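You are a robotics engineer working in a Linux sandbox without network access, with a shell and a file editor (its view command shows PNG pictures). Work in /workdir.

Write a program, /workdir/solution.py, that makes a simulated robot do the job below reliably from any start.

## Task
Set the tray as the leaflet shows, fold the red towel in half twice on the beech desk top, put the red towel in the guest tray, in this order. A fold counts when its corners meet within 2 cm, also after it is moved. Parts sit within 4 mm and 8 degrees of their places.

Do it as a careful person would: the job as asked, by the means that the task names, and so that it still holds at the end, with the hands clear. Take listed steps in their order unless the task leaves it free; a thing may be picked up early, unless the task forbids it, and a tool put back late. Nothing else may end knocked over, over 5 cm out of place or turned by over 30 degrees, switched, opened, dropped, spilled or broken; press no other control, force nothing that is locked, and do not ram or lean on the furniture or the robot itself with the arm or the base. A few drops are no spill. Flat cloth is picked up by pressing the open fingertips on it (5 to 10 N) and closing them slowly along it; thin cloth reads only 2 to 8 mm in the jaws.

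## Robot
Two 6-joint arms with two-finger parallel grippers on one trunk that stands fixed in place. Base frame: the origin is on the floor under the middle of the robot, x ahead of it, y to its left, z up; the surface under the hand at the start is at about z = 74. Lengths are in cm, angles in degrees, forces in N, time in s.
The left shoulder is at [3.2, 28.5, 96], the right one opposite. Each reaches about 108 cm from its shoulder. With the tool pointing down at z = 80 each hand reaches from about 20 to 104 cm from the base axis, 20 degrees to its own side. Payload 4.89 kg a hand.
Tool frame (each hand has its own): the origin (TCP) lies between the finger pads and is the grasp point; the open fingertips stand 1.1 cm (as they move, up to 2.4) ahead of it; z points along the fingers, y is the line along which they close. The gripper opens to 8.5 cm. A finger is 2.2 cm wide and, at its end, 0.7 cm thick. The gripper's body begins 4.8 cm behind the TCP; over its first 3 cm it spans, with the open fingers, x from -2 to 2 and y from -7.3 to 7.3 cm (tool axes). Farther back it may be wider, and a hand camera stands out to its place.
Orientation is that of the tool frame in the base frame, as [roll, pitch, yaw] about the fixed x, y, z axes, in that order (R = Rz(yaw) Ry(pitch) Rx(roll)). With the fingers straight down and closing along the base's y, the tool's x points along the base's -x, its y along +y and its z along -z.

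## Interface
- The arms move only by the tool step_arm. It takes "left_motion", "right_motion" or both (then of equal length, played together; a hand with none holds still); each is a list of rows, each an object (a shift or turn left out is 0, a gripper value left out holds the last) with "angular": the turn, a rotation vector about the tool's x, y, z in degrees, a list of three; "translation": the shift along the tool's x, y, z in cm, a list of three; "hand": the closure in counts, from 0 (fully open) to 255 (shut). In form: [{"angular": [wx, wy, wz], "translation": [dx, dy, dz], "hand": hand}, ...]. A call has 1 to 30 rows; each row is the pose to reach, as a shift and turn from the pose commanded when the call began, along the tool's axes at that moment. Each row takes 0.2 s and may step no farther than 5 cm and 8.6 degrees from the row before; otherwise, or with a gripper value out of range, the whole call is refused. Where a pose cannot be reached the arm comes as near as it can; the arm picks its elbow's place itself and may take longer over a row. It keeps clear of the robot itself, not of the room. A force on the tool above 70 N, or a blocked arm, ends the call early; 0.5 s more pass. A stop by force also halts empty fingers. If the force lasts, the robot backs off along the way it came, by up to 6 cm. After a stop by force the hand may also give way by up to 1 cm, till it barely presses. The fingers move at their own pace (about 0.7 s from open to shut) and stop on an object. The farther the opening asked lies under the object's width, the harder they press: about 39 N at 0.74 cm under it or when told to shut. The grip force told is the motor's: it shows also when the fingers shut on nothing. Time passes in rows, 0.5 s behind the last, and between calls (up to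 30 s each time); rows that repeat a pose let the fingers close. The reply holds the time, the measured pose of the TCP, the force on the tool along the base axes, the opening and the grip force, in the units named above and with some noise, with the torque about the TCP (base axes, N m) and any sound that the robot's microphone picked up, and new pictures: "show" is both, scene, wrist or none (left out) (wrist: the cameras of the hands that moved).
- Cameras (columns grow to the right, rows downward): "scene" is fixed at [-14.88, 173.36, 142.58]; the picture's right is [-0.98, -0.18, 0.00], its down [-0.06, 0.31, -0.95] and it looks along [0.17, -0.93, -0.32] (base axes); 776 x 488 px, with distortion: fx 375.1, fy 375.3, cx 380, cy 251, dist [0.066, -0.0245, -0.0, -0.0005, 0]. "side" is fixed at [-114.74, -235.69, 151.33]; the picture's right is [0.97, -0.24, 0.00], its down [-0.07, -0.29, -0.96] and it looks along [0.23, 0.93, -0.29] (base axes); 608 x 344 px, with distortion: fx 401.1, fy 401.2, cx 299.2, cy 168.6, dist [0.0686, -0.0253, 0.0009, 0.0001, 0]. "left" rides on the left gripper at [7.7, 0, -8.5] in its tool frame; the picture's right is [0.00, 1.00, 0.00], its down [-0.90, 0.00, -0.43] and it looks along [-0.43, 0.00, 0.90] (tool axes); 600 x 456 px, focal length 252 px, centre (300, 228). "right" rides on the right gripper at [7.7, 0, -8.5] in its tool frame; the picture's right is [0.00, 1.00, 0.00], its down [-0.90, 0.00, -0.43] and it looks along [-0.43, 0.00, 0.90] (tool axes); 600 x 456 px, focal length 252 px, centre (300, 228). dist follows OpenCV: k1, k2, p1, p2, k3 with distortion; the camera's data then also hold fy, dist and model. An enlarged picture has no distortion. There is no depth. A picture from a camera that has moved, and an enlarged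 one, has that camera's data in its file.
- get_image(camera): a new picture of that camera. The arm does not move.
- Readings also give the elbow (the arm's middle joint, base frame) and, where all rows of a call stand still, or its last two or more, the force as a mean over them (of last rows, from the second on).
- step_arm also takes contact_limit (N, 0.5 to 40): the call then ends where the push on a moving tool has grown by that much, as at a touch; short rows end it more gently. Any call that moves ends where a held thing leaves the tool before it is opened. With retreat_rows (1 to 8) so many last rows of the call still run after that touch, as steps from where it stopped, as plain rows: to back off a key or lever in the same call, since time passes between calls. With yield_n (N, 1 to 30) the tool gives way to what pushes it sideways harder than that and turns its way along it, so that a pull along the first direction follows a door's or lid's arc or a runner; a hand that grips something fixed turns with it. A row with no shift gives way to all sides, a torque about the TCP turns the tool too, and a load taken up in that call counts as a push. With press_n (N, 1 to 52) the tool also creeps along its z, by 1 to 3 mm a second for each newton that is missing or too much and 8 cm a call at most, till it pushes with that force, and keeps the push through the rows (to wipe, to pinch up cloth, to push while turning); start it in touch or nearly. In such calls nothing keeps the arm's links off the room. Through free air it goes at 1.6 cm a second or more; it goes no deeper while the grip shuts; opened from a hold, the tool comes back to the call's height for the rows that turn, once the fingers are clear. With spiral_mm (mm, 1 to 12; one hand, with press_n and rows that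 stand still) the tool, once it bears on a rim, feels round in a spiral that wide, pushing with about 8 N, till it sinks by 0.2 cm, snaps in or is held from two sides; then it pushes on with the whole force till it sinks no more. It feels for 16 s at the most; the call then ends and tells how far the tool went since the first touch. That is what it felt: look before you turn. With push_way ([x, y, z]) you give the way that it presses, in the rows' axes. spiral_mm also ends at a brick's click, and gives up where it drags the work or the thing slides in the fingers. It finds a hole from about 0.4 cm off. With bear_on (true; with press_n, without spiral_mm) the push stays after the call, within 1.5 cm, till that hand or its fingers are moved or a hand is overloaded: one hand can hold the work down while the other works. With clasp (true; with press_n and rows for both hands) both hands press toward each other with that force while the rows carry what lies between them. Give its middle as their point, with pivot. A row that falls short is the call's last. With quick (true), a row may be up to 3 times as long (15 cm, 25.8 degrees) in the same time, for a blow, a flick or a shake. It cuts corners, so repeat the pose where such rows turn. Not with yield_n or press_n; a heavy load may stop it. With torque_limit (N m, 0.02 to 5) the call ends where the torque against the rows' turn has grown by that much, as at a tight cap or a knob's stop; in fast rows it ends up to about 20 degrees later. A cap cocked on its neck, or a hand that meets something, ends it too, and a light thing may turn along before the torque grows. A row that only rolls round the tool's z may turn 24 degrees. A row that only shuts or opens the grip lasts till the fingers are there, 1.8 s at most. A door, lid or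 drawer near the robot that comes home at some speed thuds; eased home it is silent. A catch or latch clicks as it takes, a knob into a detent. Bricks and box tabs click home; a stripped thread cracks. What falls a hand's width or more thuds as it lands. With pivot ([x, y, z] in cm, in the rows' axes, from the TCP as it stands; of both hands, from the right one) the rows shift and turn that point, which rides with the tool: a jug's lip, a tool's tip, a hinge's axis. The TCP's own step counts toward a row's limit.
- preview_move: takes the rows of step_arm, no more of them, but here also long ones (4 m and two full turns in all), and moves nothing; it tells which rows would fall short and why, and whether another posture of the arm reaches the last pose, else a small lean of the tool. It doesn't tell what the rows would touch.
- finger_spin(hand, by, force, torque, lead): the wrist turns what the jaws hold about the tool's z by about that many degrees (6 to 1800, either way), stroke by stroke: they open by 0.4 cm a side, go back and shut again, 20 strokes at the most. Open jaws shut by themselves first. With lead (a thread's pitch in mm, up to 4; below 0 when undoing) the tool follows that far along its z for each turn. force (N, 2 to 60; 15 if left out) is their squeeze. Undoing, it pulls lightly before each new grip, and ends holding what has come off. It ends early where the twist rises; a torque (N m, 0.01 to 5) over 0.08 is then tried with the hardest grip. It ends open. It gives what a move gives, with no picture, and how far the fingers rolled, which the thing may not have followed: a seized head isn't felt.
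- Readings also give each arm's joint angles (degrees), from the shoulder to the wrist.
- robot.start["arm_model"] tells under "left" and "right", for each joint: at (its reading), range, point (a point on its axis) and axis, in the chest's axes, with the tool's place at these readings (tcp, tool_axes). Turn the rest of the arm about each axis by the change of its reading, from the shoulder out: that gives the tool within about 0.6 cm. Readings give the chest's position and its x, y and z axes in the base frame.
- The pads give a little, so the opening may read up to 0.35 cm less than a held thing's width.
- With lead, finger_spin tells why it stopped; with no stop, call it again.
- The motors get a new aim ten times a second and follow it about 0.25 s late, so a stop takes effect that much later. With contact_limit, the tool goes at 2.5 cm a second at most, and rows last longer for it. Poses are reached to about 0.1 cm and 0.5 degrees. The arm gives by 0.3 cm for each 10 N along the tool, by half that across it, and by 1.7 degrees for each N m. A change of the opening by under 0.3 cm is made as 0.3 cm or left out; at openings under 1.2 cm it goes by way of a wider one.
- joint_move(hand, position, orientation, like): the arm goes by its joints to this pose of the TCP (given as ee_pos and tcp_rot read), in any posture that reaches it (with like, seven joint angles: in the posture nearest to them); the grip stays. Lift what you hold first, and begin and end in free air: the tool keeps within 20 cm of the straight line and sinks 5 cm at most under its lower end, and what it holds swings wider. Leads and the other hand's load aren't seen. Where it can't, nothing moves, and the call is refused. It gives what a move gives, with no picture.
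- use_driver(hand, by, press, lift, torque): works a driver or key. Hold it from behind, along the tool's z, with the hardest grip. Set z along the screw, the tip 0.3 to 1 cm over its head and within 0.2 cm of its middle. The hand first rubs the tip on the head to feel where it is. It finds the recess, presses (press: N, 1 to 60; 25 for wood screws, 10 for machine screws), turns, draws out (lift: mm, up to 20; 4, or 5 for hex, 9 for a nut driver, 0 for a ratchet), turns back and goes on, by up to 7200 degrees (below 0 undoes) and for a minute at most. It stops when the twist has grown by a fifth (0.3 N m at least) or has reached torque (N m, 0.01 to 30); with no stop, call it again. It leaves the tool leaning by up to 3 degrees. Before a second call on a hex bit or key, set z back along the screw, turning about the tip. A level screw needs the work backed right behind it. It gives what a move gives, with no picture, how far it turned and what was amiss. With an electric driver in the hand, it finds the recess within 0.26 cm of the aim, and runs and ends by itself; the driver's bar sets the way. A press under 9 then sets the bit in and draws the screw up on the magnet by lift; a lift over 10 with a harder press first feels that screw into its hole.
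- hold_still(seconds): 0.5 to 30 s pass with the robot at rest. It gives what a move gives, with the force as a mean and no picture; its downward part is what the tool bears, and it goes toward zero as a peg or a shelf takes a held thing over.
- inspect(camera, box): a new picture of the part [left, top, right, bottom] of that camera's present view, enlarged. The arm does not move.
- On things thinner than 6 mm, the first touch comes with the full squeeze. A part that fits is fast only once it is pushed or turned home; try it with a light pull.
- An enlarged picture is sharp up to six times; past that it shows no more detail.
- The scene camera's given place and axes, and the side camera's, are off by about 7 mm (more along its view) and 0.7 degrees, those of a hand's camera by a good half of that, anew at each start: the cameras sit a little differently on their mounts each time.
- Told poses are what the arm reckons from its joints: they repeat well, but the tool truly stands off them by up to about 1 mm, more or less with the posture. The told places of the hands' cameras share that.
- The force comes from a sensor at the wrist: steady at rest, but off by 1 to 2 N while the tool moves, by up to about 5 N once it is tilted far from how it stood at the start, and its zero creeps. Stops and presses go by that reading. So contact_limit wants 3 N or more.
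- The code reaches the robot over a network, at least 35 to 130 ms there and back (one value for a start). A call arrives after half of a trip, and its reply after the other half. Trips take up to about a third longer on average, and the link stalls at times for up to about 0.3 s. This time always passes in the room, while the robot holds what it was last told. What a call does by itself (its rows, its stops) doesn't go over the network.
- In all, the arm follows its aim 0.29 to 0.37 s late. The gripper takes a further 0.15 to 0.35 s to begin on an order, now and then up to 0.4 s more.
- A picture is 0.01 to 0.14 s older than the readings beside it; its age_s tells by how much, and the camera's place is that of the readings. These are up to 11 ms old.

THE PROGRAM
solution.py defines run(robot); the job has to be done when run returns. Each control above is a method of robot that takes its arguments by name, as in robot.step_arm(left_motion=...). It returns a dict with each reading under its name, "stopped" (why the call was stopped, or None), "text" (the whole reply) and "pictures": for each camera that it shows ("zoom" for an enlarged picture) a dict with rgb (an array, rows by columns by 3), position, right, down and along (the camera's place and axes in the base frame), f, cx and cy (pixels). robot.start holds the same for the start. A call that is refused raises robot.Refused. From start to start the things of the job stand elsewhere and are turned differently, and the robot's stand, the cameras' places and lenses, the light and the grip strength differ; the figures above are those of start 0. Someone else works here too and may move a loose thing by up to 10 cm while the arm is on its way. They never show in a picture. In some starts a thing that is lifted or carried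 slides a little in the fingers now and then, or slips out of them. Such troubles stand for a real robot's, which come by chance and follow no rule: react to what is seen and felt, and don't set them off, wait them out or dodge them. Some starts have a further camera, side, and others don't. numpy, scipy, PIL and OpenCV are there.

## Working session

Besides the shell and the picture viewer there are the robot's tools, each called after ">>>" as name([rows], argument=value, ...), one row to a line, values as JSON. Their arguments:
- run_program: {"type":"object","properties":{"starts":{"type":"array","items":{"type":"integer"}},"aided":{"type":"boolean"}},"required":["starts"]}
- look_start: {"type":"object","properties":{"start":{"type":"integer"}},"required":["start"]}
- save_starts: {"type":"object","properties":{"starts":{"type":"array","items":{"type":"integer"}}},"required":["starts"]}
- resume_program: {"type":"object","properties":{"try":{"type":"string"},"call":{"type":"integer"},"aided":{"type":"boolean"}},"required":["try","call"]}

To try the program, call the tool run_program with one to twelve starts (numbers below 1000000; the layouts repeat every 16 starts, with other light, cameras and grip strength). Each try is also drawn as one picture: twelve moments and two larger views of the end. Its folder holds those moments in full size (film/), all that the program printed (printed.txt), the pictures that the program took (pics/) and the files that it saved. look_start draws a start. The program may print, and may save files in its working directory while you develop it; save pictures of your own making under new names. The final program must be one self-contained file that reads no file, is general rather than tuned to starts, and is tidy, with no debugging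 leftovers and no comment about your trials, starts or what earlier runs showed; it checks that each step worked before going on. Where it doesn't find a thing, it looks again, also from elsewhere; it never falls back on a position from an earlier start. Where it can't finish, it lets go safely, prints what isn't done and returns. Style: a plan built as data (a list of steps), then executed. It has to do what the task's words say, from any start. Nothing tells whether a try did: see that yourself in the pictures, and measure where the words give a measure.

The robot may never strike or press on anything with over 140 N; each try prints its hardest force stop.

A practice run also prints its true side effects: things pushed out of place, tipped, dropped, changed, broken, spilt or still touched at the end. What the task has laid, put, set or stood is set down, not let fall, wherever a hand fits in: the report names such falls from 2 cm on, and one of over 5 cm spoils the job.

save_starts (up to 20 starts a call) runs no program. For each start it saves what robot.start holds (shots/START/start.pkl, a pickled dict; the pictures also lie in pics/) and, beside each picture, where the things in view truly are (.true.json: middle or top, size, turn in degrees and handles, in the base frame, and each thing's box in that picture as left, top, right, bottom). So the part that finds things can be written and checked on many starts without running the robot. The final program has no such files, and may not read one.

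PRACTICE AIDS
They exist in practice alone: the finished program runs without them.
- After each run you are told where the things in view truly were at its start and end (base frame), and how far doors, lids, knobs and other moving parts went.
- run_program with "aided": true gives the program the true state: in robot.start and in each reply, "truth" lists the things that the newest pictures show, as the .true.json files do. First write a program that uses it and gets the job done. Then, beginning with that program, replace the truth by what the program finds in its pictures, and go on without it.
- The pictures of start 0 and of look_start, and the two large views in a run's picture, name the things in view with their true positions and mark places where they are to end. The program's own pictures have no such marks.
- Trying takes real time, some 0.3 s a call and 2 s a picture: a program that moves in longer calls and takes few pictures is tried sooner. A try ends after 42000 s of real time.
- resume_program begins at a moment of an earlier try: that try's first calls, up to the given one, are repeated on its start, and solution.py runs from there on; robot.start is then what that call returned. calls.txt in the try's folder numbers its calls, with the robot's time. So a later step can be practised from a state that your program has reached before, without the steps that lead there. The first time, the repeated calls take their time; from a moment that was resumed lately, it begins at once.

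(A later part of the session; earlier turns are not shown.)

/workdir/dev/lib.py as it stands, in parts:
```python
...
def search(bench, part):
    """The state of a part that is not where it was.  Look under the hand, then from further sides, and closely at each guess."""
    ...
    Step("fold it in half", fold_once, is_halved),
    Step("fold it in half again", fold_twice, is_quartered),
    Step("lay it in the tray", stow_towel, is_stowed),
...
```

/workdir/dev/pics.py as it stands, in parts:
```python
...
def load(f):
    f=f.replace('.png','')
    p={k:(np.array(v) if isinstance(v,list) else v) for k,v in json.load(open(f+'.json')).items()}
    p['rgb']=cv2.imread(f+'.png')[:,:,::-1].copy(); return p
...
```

```bash
cd /workdir; grep -n "stowed?\|folded?\|FORCED\|SETBACK" runs/060_start1{37,44,46,47}/printed.txt | cut -c1-220; cd dev; cat z.py | head -40
```

```text
"""z.py RUN STEPREGEX cols scale [starts]: the last hand zoom of a step in each start"""
from util import *
import re,glob
ims=[];names=[]
for d in sorted(glob.glob('/workdir/runs/%s_start*'%sys.argv[1])):
    s=d.split('start')[1]
    if len(sys.argv)>5 and s not in sys.argv[5:]: continue
    on=False;n=None;found=[]
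    for l in open(d+'/log.txt'):
        if l.startswith('STEP'):
            if on and n: found.append(n)
            on=bool(re.search(sys.argv[2],l.strip())); n=None
        m=re.match(r'#(\d+) \S+ inspect camera=(left|right)',l)
        if m and on: n=int(m[1])
    if on and n: found.append(n)
    for n in found:
        ims.append(cv2.resize(reply(d,n)['pictures']['zoom']['rgb'][:,:,::-1],(600,456))); names.append('%s #%d'%(s,n))
mont(ims,'/workdir/view/a.png',int(sys.argv[3]),float(sys.argv[4]),names)
```

```bash
cd /workdir; for s in 137 140 143 144 146 147; do echo == $s; grep  "stowed?\|folded?\|FORCED\|SETBACK" runs/060_start$s/log.txt | cut -c1-200; done; cd dev; python z.py 060 "lay it in" 5 0.6
```

```text
== 137
   folded? share 0.496 [62.  10.4] [13.5 39.3] 0.2 [13.2 13.  39.5 39. ] even 0.62
   folded? share 0.249 [61.4  0.8] [13.7 19.2] 2.6 [14.  13.5 19.  19.1] even 0.61
   FORCED
SETBACK the towel does not lie as it should
   folded? share 0.252 [61.4  0.7] [13.8 19.2] 2.5 [14.2 13.5 19.3 19.1] even 0.61
SETBACK the towel is not in the right hand
   folded? share 0.489 [61.8 10.6] [13.2 39.2] -0.5 [13.3 13.  39.1 39.3] even 0.62
   folded? share 0.249 [61.4  0.9] [13.8 19.3] 1.7 [14.  13.3 19.  18.8] even 0.61
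   stowed? [10.5  8. ]
   folded? share 0.261 [ 74.1 -40.9] [19.2 14.3] 2.3 [19.5 18.5 14.8 14.7] even 0.55
SETBACK the towel does not lie as it should
   folded? share 0.272 [ 74.2 -40.9] [19.6 14.8] 2.4 [19.9 18.9 15.  15.2] even 0.53
   folded? share 0.272 [ 74.2 -40.9] [19.6 14.8] 2.4 [19.9 18.9 15.  15.2] even 0.53
SETBACK the towel is still bunched up
== 140
   folded? share 0.512 [62.1 10.4] [14.  39.3] -1.8 [13.8 13.2 40.  39.3] even 0.59
   folded? share 0.256 [60.7  0.6] [14.6 19. ] 2.3 [14.  14.8 18.4 19.2] even 0.59
   stowed? [10.75  8.25]
   folded? share 0.263 [ 73.6 -40.9] [19.3 15.3] 2.6 [20.  17.1 14.4 15.1] even 0.40
SETBACK the towel does not lie as it should
   folded? share 0.274 [ 73.8 -41. ] [19.7 15.5] 2.4 [20.3 17.4 14.5 15.3] even 0.40
   folded? share 0.274 [ 73.8 -41. ] [19.7 15.5] 2.4 [20.3 17.4 14.5 15.3] even 0.40
   folded? share 0.491 [62.1 10.6] [13.3 39.2] 2.2 [13.1 13.3 39.5 39. ] even 0.59
   folded? share 0.242 [62.2  1. ] [13.4 19.1] 1.3 [13.6 13.2 19.2 18.8] even 0.62
   stowed? [10.75  8.75]
   folded? share 0.266 [ 73.4 -41.3] [19.7 14.2] 3.1 [20.  19.5 14.2 15. ] even 0.59
== 143
   folded? share 0.495 [66.5 10.9] [13.4 39.3] -0.3 [13.5 13.1 40.  39.3] even 0.65
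   folded? share 0.247 [65.8 -0.1] [14.1 18.7] -6.3 [13.6 14.5 19.2 18.8] even 0.60
   FORCED
SETBACK the towel does not lie as it should
   folded? share 0.250 [65.9  0. ] [14.4 18.9] -6.3 [13.7 14.7 19.2 19. ] even 0.61
   folded? share 0.502 [66.9 11.1] [13.7 39.2] -0.3 [13.5 13.3 39.6 38.9] even 0.65
   folded? share 0.251 [66.4  1.3] [14.3 18.5] -0.2 [14.  14.3 18.3 19. ] even 0.57
SETBACK the towel does not lie as it should
SETBACK the towel is still bunched up
   folded? share 0.497 [67.  10.9] [13.5 39.3] -0.1 [13.2 13.3 39.6 39. ] even 0.65
   folded? share 0.249 [66.7  1. ] [13.6 19.2] 1.7 [14.  13.5 19.5 19. ] even 0.63
   stowed? [10.25  8.25]
   folded? share 0.263 [ 79.1 -30.6] [19.8 14.2] 2.5 [20.  18.4 14.7 14.6] even 0.60
SETBACK the towel does not lie as it should
   folded? share 0.272 [ 79.2 -30.6] [20.1 14.4] 2.5 [20.3 18.9 14.8 15.1] even 0.60
   folded? share 0.272 [ 79.2 -30.6] [20.1 14.4] 2.5 [20.3 18.9 14.8 15.1] even 0.60
== 144
   folded? share 0.482 [61.7 10.3] [13.  39.3] -0.8 [13.  12.8 39.5 39.3] even 0.62
   folded? share 0.248 [61.1  0.3] [13.8 19.1] -1.0 [14.  13.5 19.  18.8] even 0.65
   stowed? [10.5  8.5]
   folded? share 0.260 [ 73.8 -41.2] [19.4 14.2] 3.4 [19.6 18.7 14.5 13.9] even 0.62
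SETBACK the towel does not lie as it should
   folded? share 0.271 [ 73.9 -41.2] [19.6 14.6] 3.1 [19.9 19.  15.  15.1] even 0.61
   folded? share 0.271 [ 73.9 -41.2] [19.6 14.6] 3.1 [19.9 19.  15.  15.1] even 0.61
   folded? share 0.490 [61.6 10.5] [13.3 39. ] -0.2 [13.2 13.  39.6 38.8] even 0.60
   folded? share 0.241 [60.9  0.6] [13.3 19.1] 3.5 [13.7 13.2 19.3 19. ] even 0.65
   stowed? [10.5  8. ]
   folded? share 0.255 [ 73.7 -41.2] [19.4 13.9] 2.7 [19.7 18.8 14.1 13.8] even 0.62
== 146
   folded? share 0.502 [62.2 10.4] [13.5 39.3] -0.2 [13.7 13.3 39.8 39.3] even 0.64
   folded? share 0.245 [61.8  0.5] [13.4 19.4] 2.4 [13.8 13.3 19.4 19.2] even 0.63
   stowed? [10.25  8.  ]
   folded? share 0.249 [ 74.4 -36.4] [19.2 13.8] 2.1 [19.8 17.9 14.1 13.9] even 0.58
SETBACK the towel does not lie as it should
   folded? share 0.260 [ 74.5 -36.3] [19.5 14. ] 2.0 [20.4 18.5 14.5 14.3] even 0.58
   folded? share 0.260 [ 74.5 -36.3] [19.5 14. ] 2.0 [20.4 18.5 14.5 14.3] even 0.58
   folded? share 0.506 [62.4 10.5] [13.7 39.5] -0.3 [13.5 13.3 40.  39.5] even 0.65
   folded? share 0.245 [62.2  0.5] [13.4 19.5] 0.7 [13.4 13.4 19.5 19.5] even 0.63
   stowed? [10.  8.]
   folded? share 0.249 [ 74.5 -36.4] [19.  13.8] 1.6 [19.8 18.5 14.  13.7] even 0.60
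SETBACK the towel does not lie as it should
   folded? share 0.502 [61.9 11. ] [13.5 39.6] 0.7 [13.3 13.5 39.9 39.5] even 0.64
   folded? share 0.242 [61.9  1.1] [13.4 19.2] 1.6 [13.5 13.4 19.  19.1] even 0.63
   stowed? [10.25  8.  ]
   folded? share 0.261 [ 74.4 -36.3] [19.8 13.9] 1.7 [19.8 19.5 14.3 13.8] even 0.62
== 147
   folded? share 0.494 [61.7 10.4] [13.5 39.3] 0.1 [13.1 13.1 40.  39.3] even 0.63
   folded? share 0.249 [60.9  0.6] [13.7 19.3] 5.6 [14.1 13.3 19.5 19. ] even 0.62
   stowed? [10.25  9.25]
   folded? share 0.256 [ 73.6 -41.7] [19.3 14.2] -2.4 [20.  17.8 14.6 14.3] even 0.57
SETBACK the towel does not lie as it should
   folded? share 0.265 [ 73.8 -41.6] [19.6 14.5] -2.6 [20.3 18.1 15.1 14.6] even 0.57
   folded? share 0.265 [ 73.8 -41.6] [19.6 14.5] -2.6 [20.3 18.1 15.1 14.6] even 0.57
SETBACK the towel is still bunched up
   folded? share 0.498 [62.  10.9] [13.5 39.3] -0.1 [12.7 13.5 40.  39.3] even 0.60
   folded? share 0.247 [61.5  0.9] [13.6 19.3] 0.8 [13.8 13.7 19.3 19.1] even 0.64
   stowed? [10.5   8.75]
   folded? share 0.263 [ 73.7 -41. ] [19.8 14. ] 3.3 [19.8 19.5 14.1 13.9] even 0.60
```

View /workdir/view/a.png

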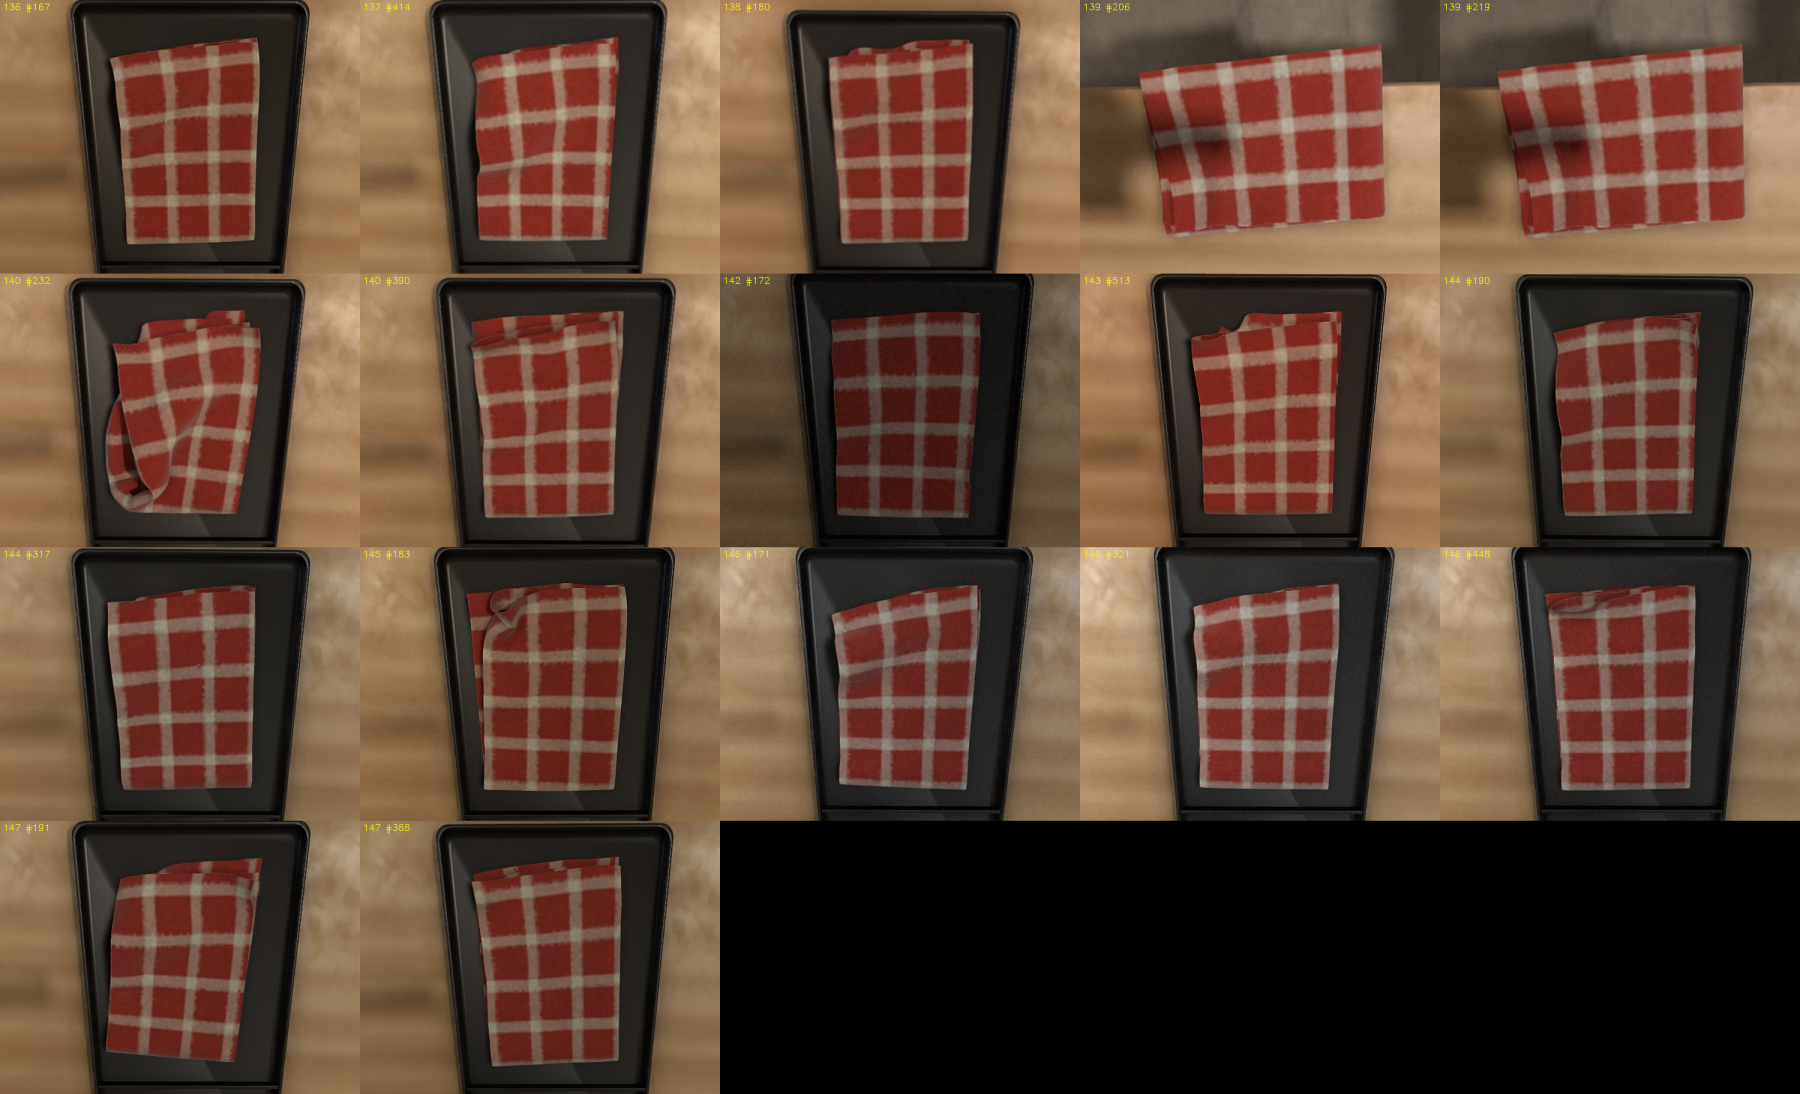

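```bash
cd /workdir; cat dev/q1.py | head -60; python dev/q1.py 060_start144 v | head -90
```

```text
"""Q runs: corner story.  q1.py RUN [v]; corners are named Lt Lb Rt Rb (left/right, top/bottom after fold 1)"""
import re,ast,glob,sys,numpy as np,pickle
V=len(sys.argv)>2
p=lambda v:'(%+.1f,%+.1f,%+.1f)'%tuple(v)
for f in sorted(glob.glob('/workdir/runs/%s*/log.txt'%sys.argv[1])):
    L=open(f).read().split('\n'); last=None; idx=None; out='== '+f.split('/')[-2]; n=0; step=''; seen=None
    front=57.3 if pickle.load(open(f[:-7]+'state.pkl','rb'))['front']<60 else 62.3
    for l in L:
        m=re.match(r'#(\d+)',l)
        if m: n=int(m.group(1))
        m=re.search(r'TRUTH (\[\[.*\]\])',l) or re.search(r'^ +towel (\[\[.*\]\])',l)
        if m: last=np.array(ast.literal_eval(m.group(1)))
        if l.startswith('STEP'):
            step=l[5:].strip()
            if step=='fold it in half':
                c=last.mean(0); idx={('R' if last[j,1]<c[1] else 'L')+('b' if last[j,0]>c[0] else 't'):j for j in range(4)}
                if len(idx)<4: idx=None
                else: out+='\n  z0 '+' '.join('%s %.1f'%(k,last[idx[k],2]-74.1) for k in ('Lt','Lb','Rt','Rb'))
            elif step.startswith('s'):
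                if idx: out+='\n  '+step
                idx=None
            continue
        if not idx: continue
        if m and (V or 'TRUTH' in l) and not (V and np.array_equal(seen,last)):
            seen=last; C={k:last[j]-(front,0,74.1) for k,j in idx.items()}; d=np.linalg.norm(last[:,None]-last[None],axis=-1).max()
            if d<7: out+='\n  #%d ALL %.1f @%s '%(n,d,p(C['Rb']))+' '.join(k+p(C[k]-C['Rb']) for k in ('Rt','Lt','Lb'))
            elif np.linalg.norm(C['Lt']-C['Lb'])<7 or V: out+='\n  #%d '%n+' '.join('%sb%s t-b%s'%(s,p(C[s+'b']),p(C[s+'t']-C[s+'b'])) for s in 'LR')
            else: out+='\n  #%d '%n+' '.join(k+p(C[k]) for k in ('Lt','Rt'))
        elif 'STOP' in l and 'contact_limit' not in l: out+=' | #%d '%n+l[l.index('STOP'):][:70]
        elif not m and not l.startswith('#') and 'touch' not in l and l.strip() and not re.match(r' +(corner \[|open\?|tray|stowed)',l): out+=' | '+re.sub(r'\s+',' ',l.strip()).replace('np.float64','').replace('array','').replace('folded? share ','')
    print(out)
== 060_start144
  z0 Lt 0.0 Lb 1.9 Rt 0.0 Rb 0.7
  #132 Lb(+24.4,+25.0,+1.9) t-b(-26.1,+0.4,-3.3) Rb(+24.9,-13.8,+0.5) t-b(-27.3,+0.1,-1.5)
  #134 Lb(+24.4,+25.0,+1.9) t-b(-26.1,+0.3,-3.4) Rb(+24.9,-13.8,+0.5) t-b(-27.2,+0.1,-1.7) | corners [([54.48, 25.5 ]), ([ 54.5, -13.5])] stripe -0.42
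  #138 Lb(+24.4,+25.0,+1.9) t-b(-27.0,+0.3,-1.8) Rb(+24.9,-13.8,+0.5) t-b(-27.6,+0.3,-0.4)
  #139 Lb(+24.4,+25.0,+1.9) t-b(-26.9,+0.3,-1.8) Rb(+24.9,-13.8,+0.5) t-b(-27.6,+0.3,-0.5)
  #140 Lb(+24.4,+25.0,+1.9) t-b(-26.5,+0.5,-1.8) Rb(+24.9,-13.8,+0.5) t-b(-27.5,+0.2,-0.3)
  #142 Lb(+24.4,+25.0,+1.9) t-b(-26.6,+0.4,-1.2) Rb(+24.9,-13.8,+0.5) t-b(-27.4,+0.1,+0.3) | clamped [0.19, 0.19]
  #143 Lb(+22.3,+24.7,+1.9) t-b(-18.3,+0.6,+14.2) Rb(+22.9,-13.7,+0.5) t-b(-19.0,+0.1,+15.8)
  #144 Lb(-0.8,+28.8,+3.6) t-b(-4.2,+1.0,+26.5) Rb(-3.0,-9.5,+3.0) t-b(-2.0,+0.5,+27.3)
  #145 Lb(-1.6,+30.1,-0.6) t-b(+24.2,-0.3,+3.6) Rb(-1.6,-9.6,-0.4) t-b(+24.2,+0.5,+3.7)
  #146 Lb(-1.6,+30.0,-0.9) t-b(+12.6,-0.1,+11.5) Rb(-1.6,-9.5,-0.9) t-b(+12.6,+0.5,+11.8) | tails [26.7 26.7] [([ 0.31, -0. ]), ([ 0.19, -0.25])]
  #147 Lb(-1.8,+29.9,-1.3) t-b(+0.6,-0.2,+3.4) Rb(-1.7,-9.3,-1.4) t-b(+0.3,+0.2,+3.7)
  #148 Lb(-1.8,+29.9,-1.7) t-b(+0.2,-0.4,+4.1) Rb(-1.9,-9.4,-1.6) t-b(+0.3,+0.7,+4.6)
  #149 Lb(-1.8,+29.9,-1.7) t-b(+0.1,-0.2,+0.8) Rb(-1.9,-9.4,-1.6) t-b(-0.6,+0.3,+0.9) | 0.482 [61.7 10.3] [13. 39.3] -0.8 [13. 12.8 39.5 39.3] even 0.62 | variant 1 2 | corners [([54.64, 30. ]), ([54.49, -9.25])]
  #154 Lb(-2.2,+29.9,+0.6) t-b(+0.1,-0.1,+0.3) Rb(-1.9,-9.4,-1.6) t-b(-0.6,+0.3,+0.9)
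  #155 Lb(-2.3,+29.8,+0.4) t-b(+0.2,+0.0,+0.3) Rb(-1.9,-9.4,-1.6) t-b(-0.6,+0.3,+0.9)
  #156 Lb(-1.8,+29.7,+0.7) t-b(-0.1,+0.0,+0.5) Rb(-1.9,-9.4,-1.6) t-b(-0.6,+0.3,+0.9)
  #158 Lb(-2.5,+29.8,+1.0) t-b(-0.1,-0.2,+0.2) Rb(-1.9,-9.4,-1.6) t-b(-0.6,+0.3,+0.9) | clamped [0.28] | scooped 0.68
  #163 Lb(-1.7,+10.5,+15.7) t-b(-0.4,-0.1,-0.5) Rb(-1.6,-9.4,-1.6) t-b(-0.7,+0.3,+1.0)
  #164 ALL 4.4 @(-1.8,-9.5,-1.5) Rt(-0.6,+0.3,+1.0) Lt(-0.4,+1.2,+4.2) Lb(-0.3,+0.5,+4.3)
  #166 ALL 4.4 @(-2.0,-9.4,-1.6) Rt(-0.6,+0.3,+1.0) Lt(-0.6,+1.0,+4.2) Lb(-0.4,+0.3,+4.2)
  #167 ALL 5.8 @(-2.0,-9.4,-1.5) Rt(-0.6,+0.2,+1.0) Lt(+0.2,+0.8,+4.6) Lb(+1.0,+1.0,+5.6)
  #168 ALL 3.3 @(-2.0,-9.4,-1.5) Rt(-0.7,+0.2,+1.0) Lt(-0.7,+0.6,+2.6) Lb(-1.0,+0.5,+3.1) | 0.248 [61.1 0.3] [13.8 19.1] -1.0 [14. 13.5 19. 18.8] even 0.65 | variant 1 2
  #172 ALL 3.3 @(-1.9,-9.4,-1.5) Rt(-0.8,+0.2,+1.0) Lt(-0.8,+0.6,+2.6) Lb(-1.1,+0.5,+3.1)
  #173 ALL 1.7 @(-2.6,-9.5,+0.6) Rt(-0.1,+0.3,+0.1) Lt(+0.2,+0.6,+1.0) Lb(+0.0,+0.5,+1.6)
  #174 ALL 1.7 @(-2.6,-9.5,+0.5) Rt(-0.2,+0.3,+0.1) Lt(+0.2,+0.5,+1.0) Lb(-0.1,+0.4,+1.6)
  #175 ALL 1.7 @(-2.6,-9.4,+0.7) Rt(-0.1,+0.2,+0.2) Lt(+0.3,+0.5,+1.0) Lb(+0.1,+0.4,+1.7)
  #177 ALL 0.7 @(-2.5,-9.4,+1.0) Rt(-0.1,+0.2,+0.2) Lt(-0.2,+0.3,+0.2) Lb(-0.5,+0.1,+0.5) | clamped [0.47]
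  #178 ALL 0.6 @(+9.5,-13.4,+27.1) Rt(+0.0,+0.3,-0.2) Lt(+0.0,+0.5,-0.2) Lb(+0.0,+0.6,+0.2)
  #179 ALL 0.4 @(+26.7,-45.1,+27.6) Rt(+0.2,-0.1,-0.2) Lt(+0.3,+0.0,-0.2) Lb(+0.4,+0.1,+0.1)
  #180 ALL 0.5 @(+7.6,-35.3,+4.0) Rt(+0.2,-0.1,-0.1) Lt(+0.4,+0.0,-0.1) Lb(+0.3,+0.2,+0.3)
  #181 ALL 2.5 @(+7.7,-35.4,+4.1) Rt(+0.2,-0.2,-0.1) Lt(+0.8,-0.3,+0.4) Lb(+2.0,-1.1,+0.9)
  #182 ALL 2.1 @(+6.6,-34.5,+1.2) Rt(+0.2,-0.5,+0.3) Lt(+0.5,-0.5,+1.0) Lb(+0.9,-0.5,+1.8) | 0.260 [ 73.8 -41.2] [19.4 14.2] 3.4 [19.6 18.7 14.5 13.9] even 0.62 | SETBACK the towel does not lie as it should | 0.271 [ 73.9 -41.2] [19.6 14.6] 3.1 [19.9 19. 15. 15.1] even 0.61 | 0.271 [ 73.9 -41.2] [19.6 14.6] 3.1 [19.9 19. 15. 15.1] even 0.61 | flat? share 0.27 [19.6 14.6]
  spread the towel out
  z0 Lt 0.9 Lb 0.0 Rt 1.6 Rb 0.0
  #264 Lb(+25.0,+25.4,+0.0) t-b(-27.5,+0.2,-0.1) Rb(+25.0,-13.9,+0.0) t-b(-27.3,+1.0,+1.7)
  #266 Lb(+25.0,+25.4,+0.0) t-b(-27.5,+0.2,-0.3) Rb(+25.0,-13.9,+0.0) t-b(-27.6,+1.0,+1.2) | corners [([54.67, 25.5 ]), ([ 54.51, -13.25])] stripe 0.53
  #270 Lb(+25.0,+25.4,+0.0) t-b(-27.3,+0.3,+0.8) Rb(+25.0,-13.9,+0.0) t-b(-27.0,+1.1,+2.1)
  #271 Lb(+25.0,+25.4,+0.0) t-b(-27.4,+0.2,+0.8) Rb(+25.0,-13.9,+0.0) t-b(-27.3,+0.9,+1.5)
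  #272 Lb(+25.0,+25.4,+0.0) t-b(-27.2,+0.3,+0.8) Rb(+25.0,-13.9,+0.0) t-b(-27.0,+0.8,+1.7)
  #274 Lb(+25.0,+25.4,+0.0) t-b(-27.3,+0.3,+0.7) Rb(+25.0,-13.9,+0.0) t-b(-27.5,+0.5,+0.8) | clamped [0.19, 0.19]
  #275 Lb(+23.0,+25.4,+0.0) t-b(-19.1,+0.3,+16.2) Rb(+23.4,-13.4,+0.0) t-b(-19.5,+0.1,+16.2)
  #276 Lb(-3.7,+30.0,+2.8) t-b(-1.4,+0.0,+27.5) Rb(-3.2,-9.2,+2.4) t-b(-1.8,+0.4,+27.8)
  #277 Lb(-1.6,+30.2,-0.2) t-b(+24.3,-0.2,+3.3) Rb(-1.9,-9.5,+0.0) t-b(+24.5,+0.5,+3.1)
  #278 Lb(-1.6,+30.2,-0.2) t-b(+12.6,-0.2,+11.0) Rb(-1.9,-9.4,-0.1) t-b(+12.9,+0.5,+10.8) | tails [26.7 26.7] [([0.36, 0.12]), ([ 0.12, -0.37])]
  #279 Lb(-2.2,+29.9,-0.8) t-b(+0.8,+0.0,+3.0) Rb(-2.4,-9.3,-0.7) t-b(+1.0,+0.2,+2.9)
  #280 Lb(-2.7,+29.8,-1.0) t-b(+1.1,-0.2,+3.9) Rb(-2.7,-9.3,-0.8) t-b(+2.4,+1.0,+4.2)
  #281 Lb(-2.7,+29.8,-1.1) t-b(+0.1,+0.1,+1.6) Rb(-2.7,-9.3,-0.9) t-b(+0.3,+0.4,+2.0) | 0.490 [61.6 10.5] [13.3 39. ] -0.2 [13.2 13. 39.6 38.8] even 0.60 | variant 1 2 | corners [([54.69, 29.75]), ([54.85, -9. ])]
  #286 Lb(-3.0,+29.8,+0.6) t-b(+0.6,+0.1,+0.4) Rb(-2.7,-9.3,-0.9) t-b(+0.3,+0.4,+2.0)
  #287 Lb(-3.0,+29.7,+0.5) t-b(+0.5,+0.2,+0.4) Rb(-2.7,-9.3,-0.9) t-b(+0.3,+0.4,+2.0)
  #288 Lb(-2.9,+29.8,+0.6) t-b(+0.5,+0.2,+0.4) Rb(-2.7,-9.3,-0.9) t-b(+0.3,+0.4,+2.0)
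  #290 Lb(-2.9,+29.7,+1.1) t-b(+0.4,+0.2,+0.0) Rb(-2.7,-9.3,-0.9) t-b(+0.3,+0.4,+2.0) | clamped [0.28] | scooped 0.96
  #296 Lb(-2.1,+10.5,+15.5) t-b(+0.4,-0.1,+0.0) Rb(-2.3,-9.4,-0.8) t-b(+0.4,+0.3,+1.9)
  #297 ALL 3.9 @(-2.2,-9.6,-0.8) Rt(+0.3,+0.3,+1.9) Lt(+0.6,+1.2,+3.4) Lb(+0.4,+0.9,+3.8)
  #299 ALL 3.7 @(-2.3,-9.6,-0.8) Rt(+0.3,+0.2,+1.5) Lt(+0.3,+1.0,+3.2) Lb(+0.0,+0.7,+3.6)
  #300 ALL 4.1 @(-2.3,-9.6,-0.8) Rt(+0.3,+0.2,+1.7) Lt(+0.4,+0.9,+3.3) Lb(+0.3,+0.8,+4.0)
  #301 ALL 2.0 @(-2.3,-9.6,-0.8) Rt(+0.3,+0.1,+0.9) Lt(-0.1,+0.3,+1.3) Lb(-0.4,+0.4,+1.9) | 0.241 [60.9 0.6] [13.3 19.1] 3.5 [13.7 13.2 19.3 19. ] even 0.65 | variant 1 2
  #306 ALL 1.1 @(-2.3,-9.6,+0.7) Rt(+0.4,+0.1,+0.0) Lt(+0.0,+0.3,+0.1) Lb(-0.3,+0.5,+0.7)
  #308 ALL 1.1 @(-2.1,-9.6,+1.0) Rt(+0.3,+0.1,+0.0) Lt(-0.1,+0.3,+0.1) Lb(-0.4,+0.5,+0.7)
  #310 ALL 0.9 @(-2.2,-9.6,+0.9) Rt(+0.3,+0.1,+0.0) Lt(-0.1,+0.4,+0.2) Lb(-0.5,+0.4,+0.4) | clamped [0.43]
  #311 ALL 0.8 @(+9.2,-13.4,+27.1) Rt(+0.1,+0.0,-0.1) Lt(+0.0,+0.4,-0.3) Lb(-0.2,+0.7,+0.0)
  #312 ALL 0.6 @(+26.5,-45.4,+27.6) Rt(+0.1,-0.2,-0.1) Lt(+0.3,-0.1,-0.3) Lb(+0.5,+0.2,-0.1)
  #313 ALL 0.6 @(+7.4,-35.3,+3.7) Rt(+0.0,-0.2,-0.1) Lt(+0.2,-0.1,-0.1) Lb(+0.4,+0.2,+0.1)
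  #314 ALL 0.9 @(+7.9,-35.6,+4.0) Rt(+0.0,-0.4,-0.1) Lt(+0.2,+0.0,-0.1) Lb(+0.4,+0.3,+0.2)
  #315 ALL 0.7 @(+6.7,-34.7,+1.7) Rt(-0.2,-0.6,+0.0) Lt(+0.1,-0.3,+0.0) Lb(+0.3,-0.1,+0.1) | 0.255 [ 73.7 -41.2] [19.4 13.9] 2.7 [19.7 18.8 14.1 13.8] even 0.62
```

```bash
cd /workdir; cat > dev/q4.py <<'E'
"""q4.py RUN..: corner heights before fold 1, after fold 2 and at the end"""
import re,ast,glob,sys,numpy as np,pickle
for R in sys.argv[1:]:
  for f in sorted(glob.glob('/workdir/runs/%s*/log.txt'%R)):
    L=open(f).read().split('\n'); last=None; idx=None; step=''; out=f.split('/')[-2]; nturn=0
    K=('Rb','Rt','Lt','Lb')
    def done():
        if not idx: return ''
        C=np.array([last[idx[k]] for k in K]); d=np.linalg.norm(C[:,None]-C[None],axis=-1).max(); d2=np.linalg.norm((C[:,None]-C[None])[...,:2],axis=-1).max()
        if step=='fold it in half again' and d<7: return ' | F2 %.1f xy %.1f x %.1f z '%(d,d2,C[0,0]-front)+' '.join('%+.1f'%(c-74.1) for c in C[:,2])
        if step.startswith('lay it') and d<7 and C[0,1]<-15: return ' | END %.1f xy %.1f z '%(d,d2)+' '.join('%.1f'%(c-74.6) for c in C[:,2])
        return ''
    front=57.3 if pickle.load(open(f[:-7]+'state.pkl','rb'))['front']<60 else 62.3
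    for l in L:
        m=re.search(r'TRUTH (\[\[.*\]\])',l) or re.search(r'^ +towel (\[\[.*\]\])',l)
        if m: last=np.array(ast.literal_eval(m.group(1)))
        if l.startswith('SETBACK'): out+=done(); step=''
        if 'flat? share' in l: nturn+=1
        if l.startswith('STEP'):
            out+=done()
            step=l[5:].strip()
            if step=='fold it in half':
                c=last.mean(0); idx={('R' if last[j,1]<c[1] else 'L')+('b' if last[j,0]>c[0] else 't'):j for j in range(4)}
                if len(idx)<4: idx=None
                else: out+='\n    z0 '+' '.join('%s %.1f'%(k,last[idx[k],2]-74.1) for k in K)
            elif step.startswith('s'): idx=None
    out+=done()
    print(out.replace('\n   ','',1))
E
python dev/q4.py 058 059 060
```

```text
058_start112 z0 Rb 0.0 Rt 0.0 Lt 0.0 Lb 0.1 | F2 1.2 xy 0.9 x -2.5 z -0.7 -0.4 +0.0 +0.2 | END 0.7 xy 0.5 z 0.0 0.2 0.3 0.6
058_start113 z0 Rb 0.0 Rt 0.0 Lt 0.0 Lb 0.0 | F2 1.2 xy 1.2 x -2.2 z -0.2 +0.0 -0.3 -0.2 | END 1.3 xy 1.3 z 0.2 0.2 0.3 0.5
058_start114 z0 Rb 0.1 Rt 0.1 Lt 0.0 Lb 0.8
058_start115 z0 Rb 0.0 Rt 0.0 Lt 0.0 Lb 0.2 | F2 1.4 xy 1.1 x -1.6 z -0.4 -0.2 +0.1 +0.6 | END 1.9 xy 1.9 z 0.0 0.1 0.3 0.5
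058_start116 z0 Rb 0.0 Rt 0.0 Lt 0.4 Lb 0.4 | F2 1.3 xy 1.1 x -1.9 z -0.8 -0.5 -0.2 +0.2 | END 0.9 xy 0.7 z 0.0 0.1 0.4 0.6
058_start117 z0 Rb 0.1 Rt 0.0 Lt 1.0 Lb 0.0 | F2 1.3 xy 1.3 x -1.9 z -0.6 -0.3 -0.5 -0.1 | END 1.6 xy 1.6 z 0.0 0.1 0.0 0.4
058_start118 z0 Rb 0.0 Rt 0.1 Lt 0.0 Lb 0.3
058_start119 z0 Rb 0.0 Rt 0.2 Lt 0.0 Lb 1.1
058_start120 z0 Rb 0.2 Rt 0.4 Lt 0.0 Lb 0.1 | F2 2.4 xy 2.2 x -2.2 z -0.8 -0.1 +0.0 +0.4 | END 2.6 xy 2.5 z 0.2 0.5 0.9 0.8
058_start121 z0 Rb 0.0 Rt 0.4 Lt 0.0 Lb 0.7 | F2 1.6 xy 1.1 x -2.3 z -0.7 -0.1 -0.2 +0.7 | END 1.1 xy 1.0 z 0.0 0.2 0.2 0.9
058_start122 z0 Rb 0.0 Rt 0.1 Lt 0.0 Lb 0.0 | F2 1.6 xy 1.6 x -2.4 z -0.7 -0.1 +0.1 +0.2 | END 1.3 xy 1.3 z 0.0 0.1 0.3 0.4
058_start123 z0 Rb 0.2 Rt 0.1 Lt 0.6 Lb 0.4 | F2 2.3 xy 0.8 x -2.1 z -1.1 -0.1 +0.1 +1.1 | END 0.8 xy 0.8 z 0.0 0.2 0.3 0.3
059_start124 z0 Rb 1.3 Rt 0.0 Lt 0.0 Lb 0.0 | F2 2.1 xy 1.4 x -2.0 z -1.6 -0.2 +0.0 +0.2 | END 1.2 xy 1.2 z 0.0 0.2 0.3 0.5
059_start125 z0 Rb 1.0 Rt 0.0 Lt 0.0 Lb 0.6
    z0 Rb 0.1 Rt 0.2 Lt 0.0 Lb 0.0 | F2 1.4 xy 0.7 x -2.2 z -0.9 +0.2 +0.3 +0.3
059_start126 z0 Rb 0.0 Rt 1.6 Lt 0.0 Lb 0.4 | F2 2.0 xy 0.9 x -1.9 z -0.9 +0.2 +0.3 +0.9 | END 1.2 xy 1.2 z 0.0 0.1 0.3 0.8
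059_start127 z0 Rb 0.9 Rt 0.3 Lt 0.0 Lb 0.0 | F2 2.2 xy 1.0 x -1.5 z -1.6 -0.4 +0.1 +0.4 | END 1.0 xy 0.9 z 0.0 0.2 0.4 0.6
    z0 Rb 0.1 Rt 0.8 Lt 0.3 Lb 0.9
059_start128 z0 Rb 0.4 Rt 0.7 Lt 0.1 Lb 0.0 | F2 2.0 xy 0.9 x -2.0 z -1.3 +0.1 +0.1 +0.6 | END 0.7 xy 0.6 z 0.0 0.3 0.4 0.5
    z0 Rb 0.3 Rt 0.6 Lt 0.0 Lb 0.2 | F2 2.4 xy 0.6 x -2.0 z -1.3 +0.1 +0.3 +1.0 | END 1.0 xy 0.8 z 0.0 0.4 0.6 0.7
059_start129 z0 Rb 0.0 Rt 0.2 Lt 0.0 Lb 0.0 | F2 2.0 xy 0.6 x -2.4 z -1.0 -0.4 +0.9 +0.9 | END 0.9 xy 0.5 z 0.0 0.4 0.6 0.7
059_start130 z0 Rb 0.6 Rt 0.2 Lt 0.0 Lb 0.4 | F2 2.3 xy 1.2 x -1.8 z -1.1 -0.8 -0.5 +0.8 | END 1.2 xy 0.9 z 0.0 0.2 0.4 0.8
    z0 Rb 0.0 Rt 0.0 Lt 1.0 Lb 0.7 | F2 1.5 xy 0.9 x -2.2 z -0.8 -0.5 -0.2 +0.6 | END 1.0 xy 0.8 z 0.0 0.1 0.3 0.9
059_start131 z0 Rb 0.0 Rt 0.0 Lt 0.0 Lb 0.4 | F2 2.2 xy 0.4 x -2.5 z -1.5 -0.5 -0.2 +0.7 | END 1.1 xy 0.9 z 0.0 0.2 0.3 0.7
059_start132 z0 Rb 0.0 Rt 0.0 Lt 0.2 Lb 0.9 | F2 2.3 xy 0.3 x -2.8 z -1.3 -1.1 +0.0 +1.0 | END 1.2 xy 0.6 z 0.0 0.2 0.3 1.1
059_start133 z0 Rb 0.2 Rt 0.2 Lt 0.0 Lb 0.0 | F2 1.9 xy 0.9 x -1.9 z -1.1 +0.0 +0.5 +0.6 | END 0.9 xy 0.6 z 0.0 0.5 0.6 0.8
059_start134 z0 Rb 0.1 Rt 0.2 Lt 0.0 Lb 0.7 | F2 2.5 xy 1.4 x -2.4 z -1.4 -0.1 -0.4 +0.7 | END 1.2 xy 1.1 z 0.0 0.2 0.3 1.1
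059_start135 z0 Rb 0.2 Rt 0.2 Lt 0.0 Lb 0.0 | F2 1.7 xy 1.0 x -2.2 z -0.5 +0.0 +0.6 +0.8 | END 1.6 xy 1.4 z 0.0 0.3 0.6 0.8
060_start136 z0 Rb 0.1 Rt 0.3 Lt 0.0 Lb 0.5 | F2 1.5 xy 0.2 x -2.0 z -0.9 +0.0 +0.2 +0.6 | END 0.8 xy 0.4 z 0.0 0.4 0.6 0.7
060_start137 z0 Rb 0.5 Rt 0.0 Lt 0.2 Lb 0.0 | F2 2.2 xy 0.9 x -1.7 z -0.9 +0.2 +0.7 +1.2
    z0 Rb 0.6 Rt 0.0 Lt 0.3 Lb 0.0 | F2 2.3 xy 0.7 x -1.5 z -1.3 -0.6 +0.6 +0.9 | END 1.2 xy 0.8 z 0.0 0.7 0.9 1.0
060_start138 z0 Rb 0.3 Rt 0.0 Lt 0.0 Lb 0.4 | F2 1.5 xy 0.9 x -2.0 z -0.8 -0.1 +0.0 +0.5 | END 0.9 xy 0.6 z 0.0 0.2 0.2 0.8
060_start139 z0 Rb 0.0 Rt 0.1 Lt 0.0 Lb 0.2 | F2 1.5 xy 1.3 x -1.3 z +0.0 +0.2 +0.2 +0.9
    z0 Rb 0.4 Rt 0.7 Lt 0.0 Lb 0.0
060_start140 z0 Rb 0.2 Rt 0.0 Lt 0.0 Lb 1.8 | F2 3.2 xy 1.9 x -1.8 z -0.3 +0.1 +1.2 +2.4 | END 2.6 xy 2.1 z 0.0 0.2 0.5 1.7
    z0 Rb 1.2 Rt 0.0 Lt 0.0 Lb 0.9 | F2 3.1 xy 1.8 x -1.4 z -0.1 +0.1 +0.8 +2.5 | END 2.2 xy 1.3 z 0.0 0.3 0.7 1.8
060_start141 z0 Rb 0.0 Rt 0.3 Lt 0.1 Lb 0.6
    z0 Rb 0.1 Rt 0.0 Lt 0.6 Lb 1.8
    z0 Rb 0.0 Rt 0.0 Lt 0.9 Lb 0.5
    z0 Rb 0.0 Rt 0.0 Lt 1.0 Lb 0.6
060_start142 z0 Rb 0.2 Rt 0.0 Lt 0.2 Lb 0.4 | F2 1.5 xy 0.7 x -1.6 z -0.1 +0.1 +0.2 +1.4 | END 1.0 xy 0.7 z 0.0 0.2 0.3 1.0
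060_start143 z0 Rb 0.1 Rt 0.4 Lt 0.0 Lb 0.0 | F2 2.2 xy 2.1 x -2.2 z -1.0 -0.5 -0.3 -0.6
    z0 Rb 0.0 Rt 0.0 Lt 0.0 Lb 0.4 | F2 1.1 xy 0.9 x -2.1 z -0.2 +0.0 +0.1 +0.5
    z0 Rb 0.2 Rt 0.0 Lt 1.5 Lb 0.6 | F2 3.2 xy 3.0 x -2.0 z -0.9 +0.2 +0.3 +1.4 | END 3.5 xy 3.5 z 0.0 0.2 0.3 0.9
060_start144 z0 Rb 0.7 Rt 0.0 Lt 0.0 Lb 1.9 | F2 3.3 xy 1.1 x -2.0 z -1.5 -0.5 +1.1 +1.6 | END 2.1 xy 1.0 z 0.7 1.0 1.7 2.5
    z0 Rb 0.0 Rt 1.6 Lt 0.9 Lb 0.0 | F2 2.0 xy 0.8 x -2.3 z -0.8 +0.1 +0.5 +1.1 | END 0.7 xy 0.7 z 1.2 1.2 1.2 1.3
060_start145 z0 Rb 0.2 Rt 0.2 Lt 0.2 Lb 0.0 | F2 1.3 xy 0.9 x -1.8 z -0.8 -0.5 -0.5 +0.2 | END 1.0 xy 0.9 z 0.0 0.2 0.4 0.5
060_start146 z0 Rb 0.0 Rt 0.3 Lt 0.0 Lb 1.1 | F2 2.1 xy 0.9 x -1.9 z -0.6 -0.1 +0.4 +1.3 | END 1.2 xy 0.7 z 0.0 0.2 0.5 1.1
    z0 Rb 0.2 Rt 0.5 Lt 0.0 Lb 1.0 | F2 1.6 xy 0.7 x -1.6 z -0.3 +0.2 +0.4 +1.2 | END 1.0 xy 0.3 z 0.0 0.2 0.3 1.0
    z0 Rb 0.1 Rt 0.1 Lt 0.0 Lb 1.4 | F2 1.9 xy 0.3 x -1.6 z -0.3 +0.0 +0.2 +1.6 | END 1.3 xy 0.3 z 0.0 0.2 0.3 1.3
060_start147 z0 Rb 0.8 Rt 0.0 Lt 1.6 Lb 2.0 | F2 3.8 xy 1.3 x -1.9 z -1.2 -0.2 -0.2 +2.4 | END 2.8 xy 2.0 z 0.6 1.1 0.7 2.6
    z0 Rb 1.4 Rt 0.0 Lt 1.1 Lb 0.0 | F2 1.6 xy 0.9 x -1.7 z -0.5 +0.0 +0.1 +0.9 | END 1.3 xy 0.9 z 0.0 0.2 0.3 1.1
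```

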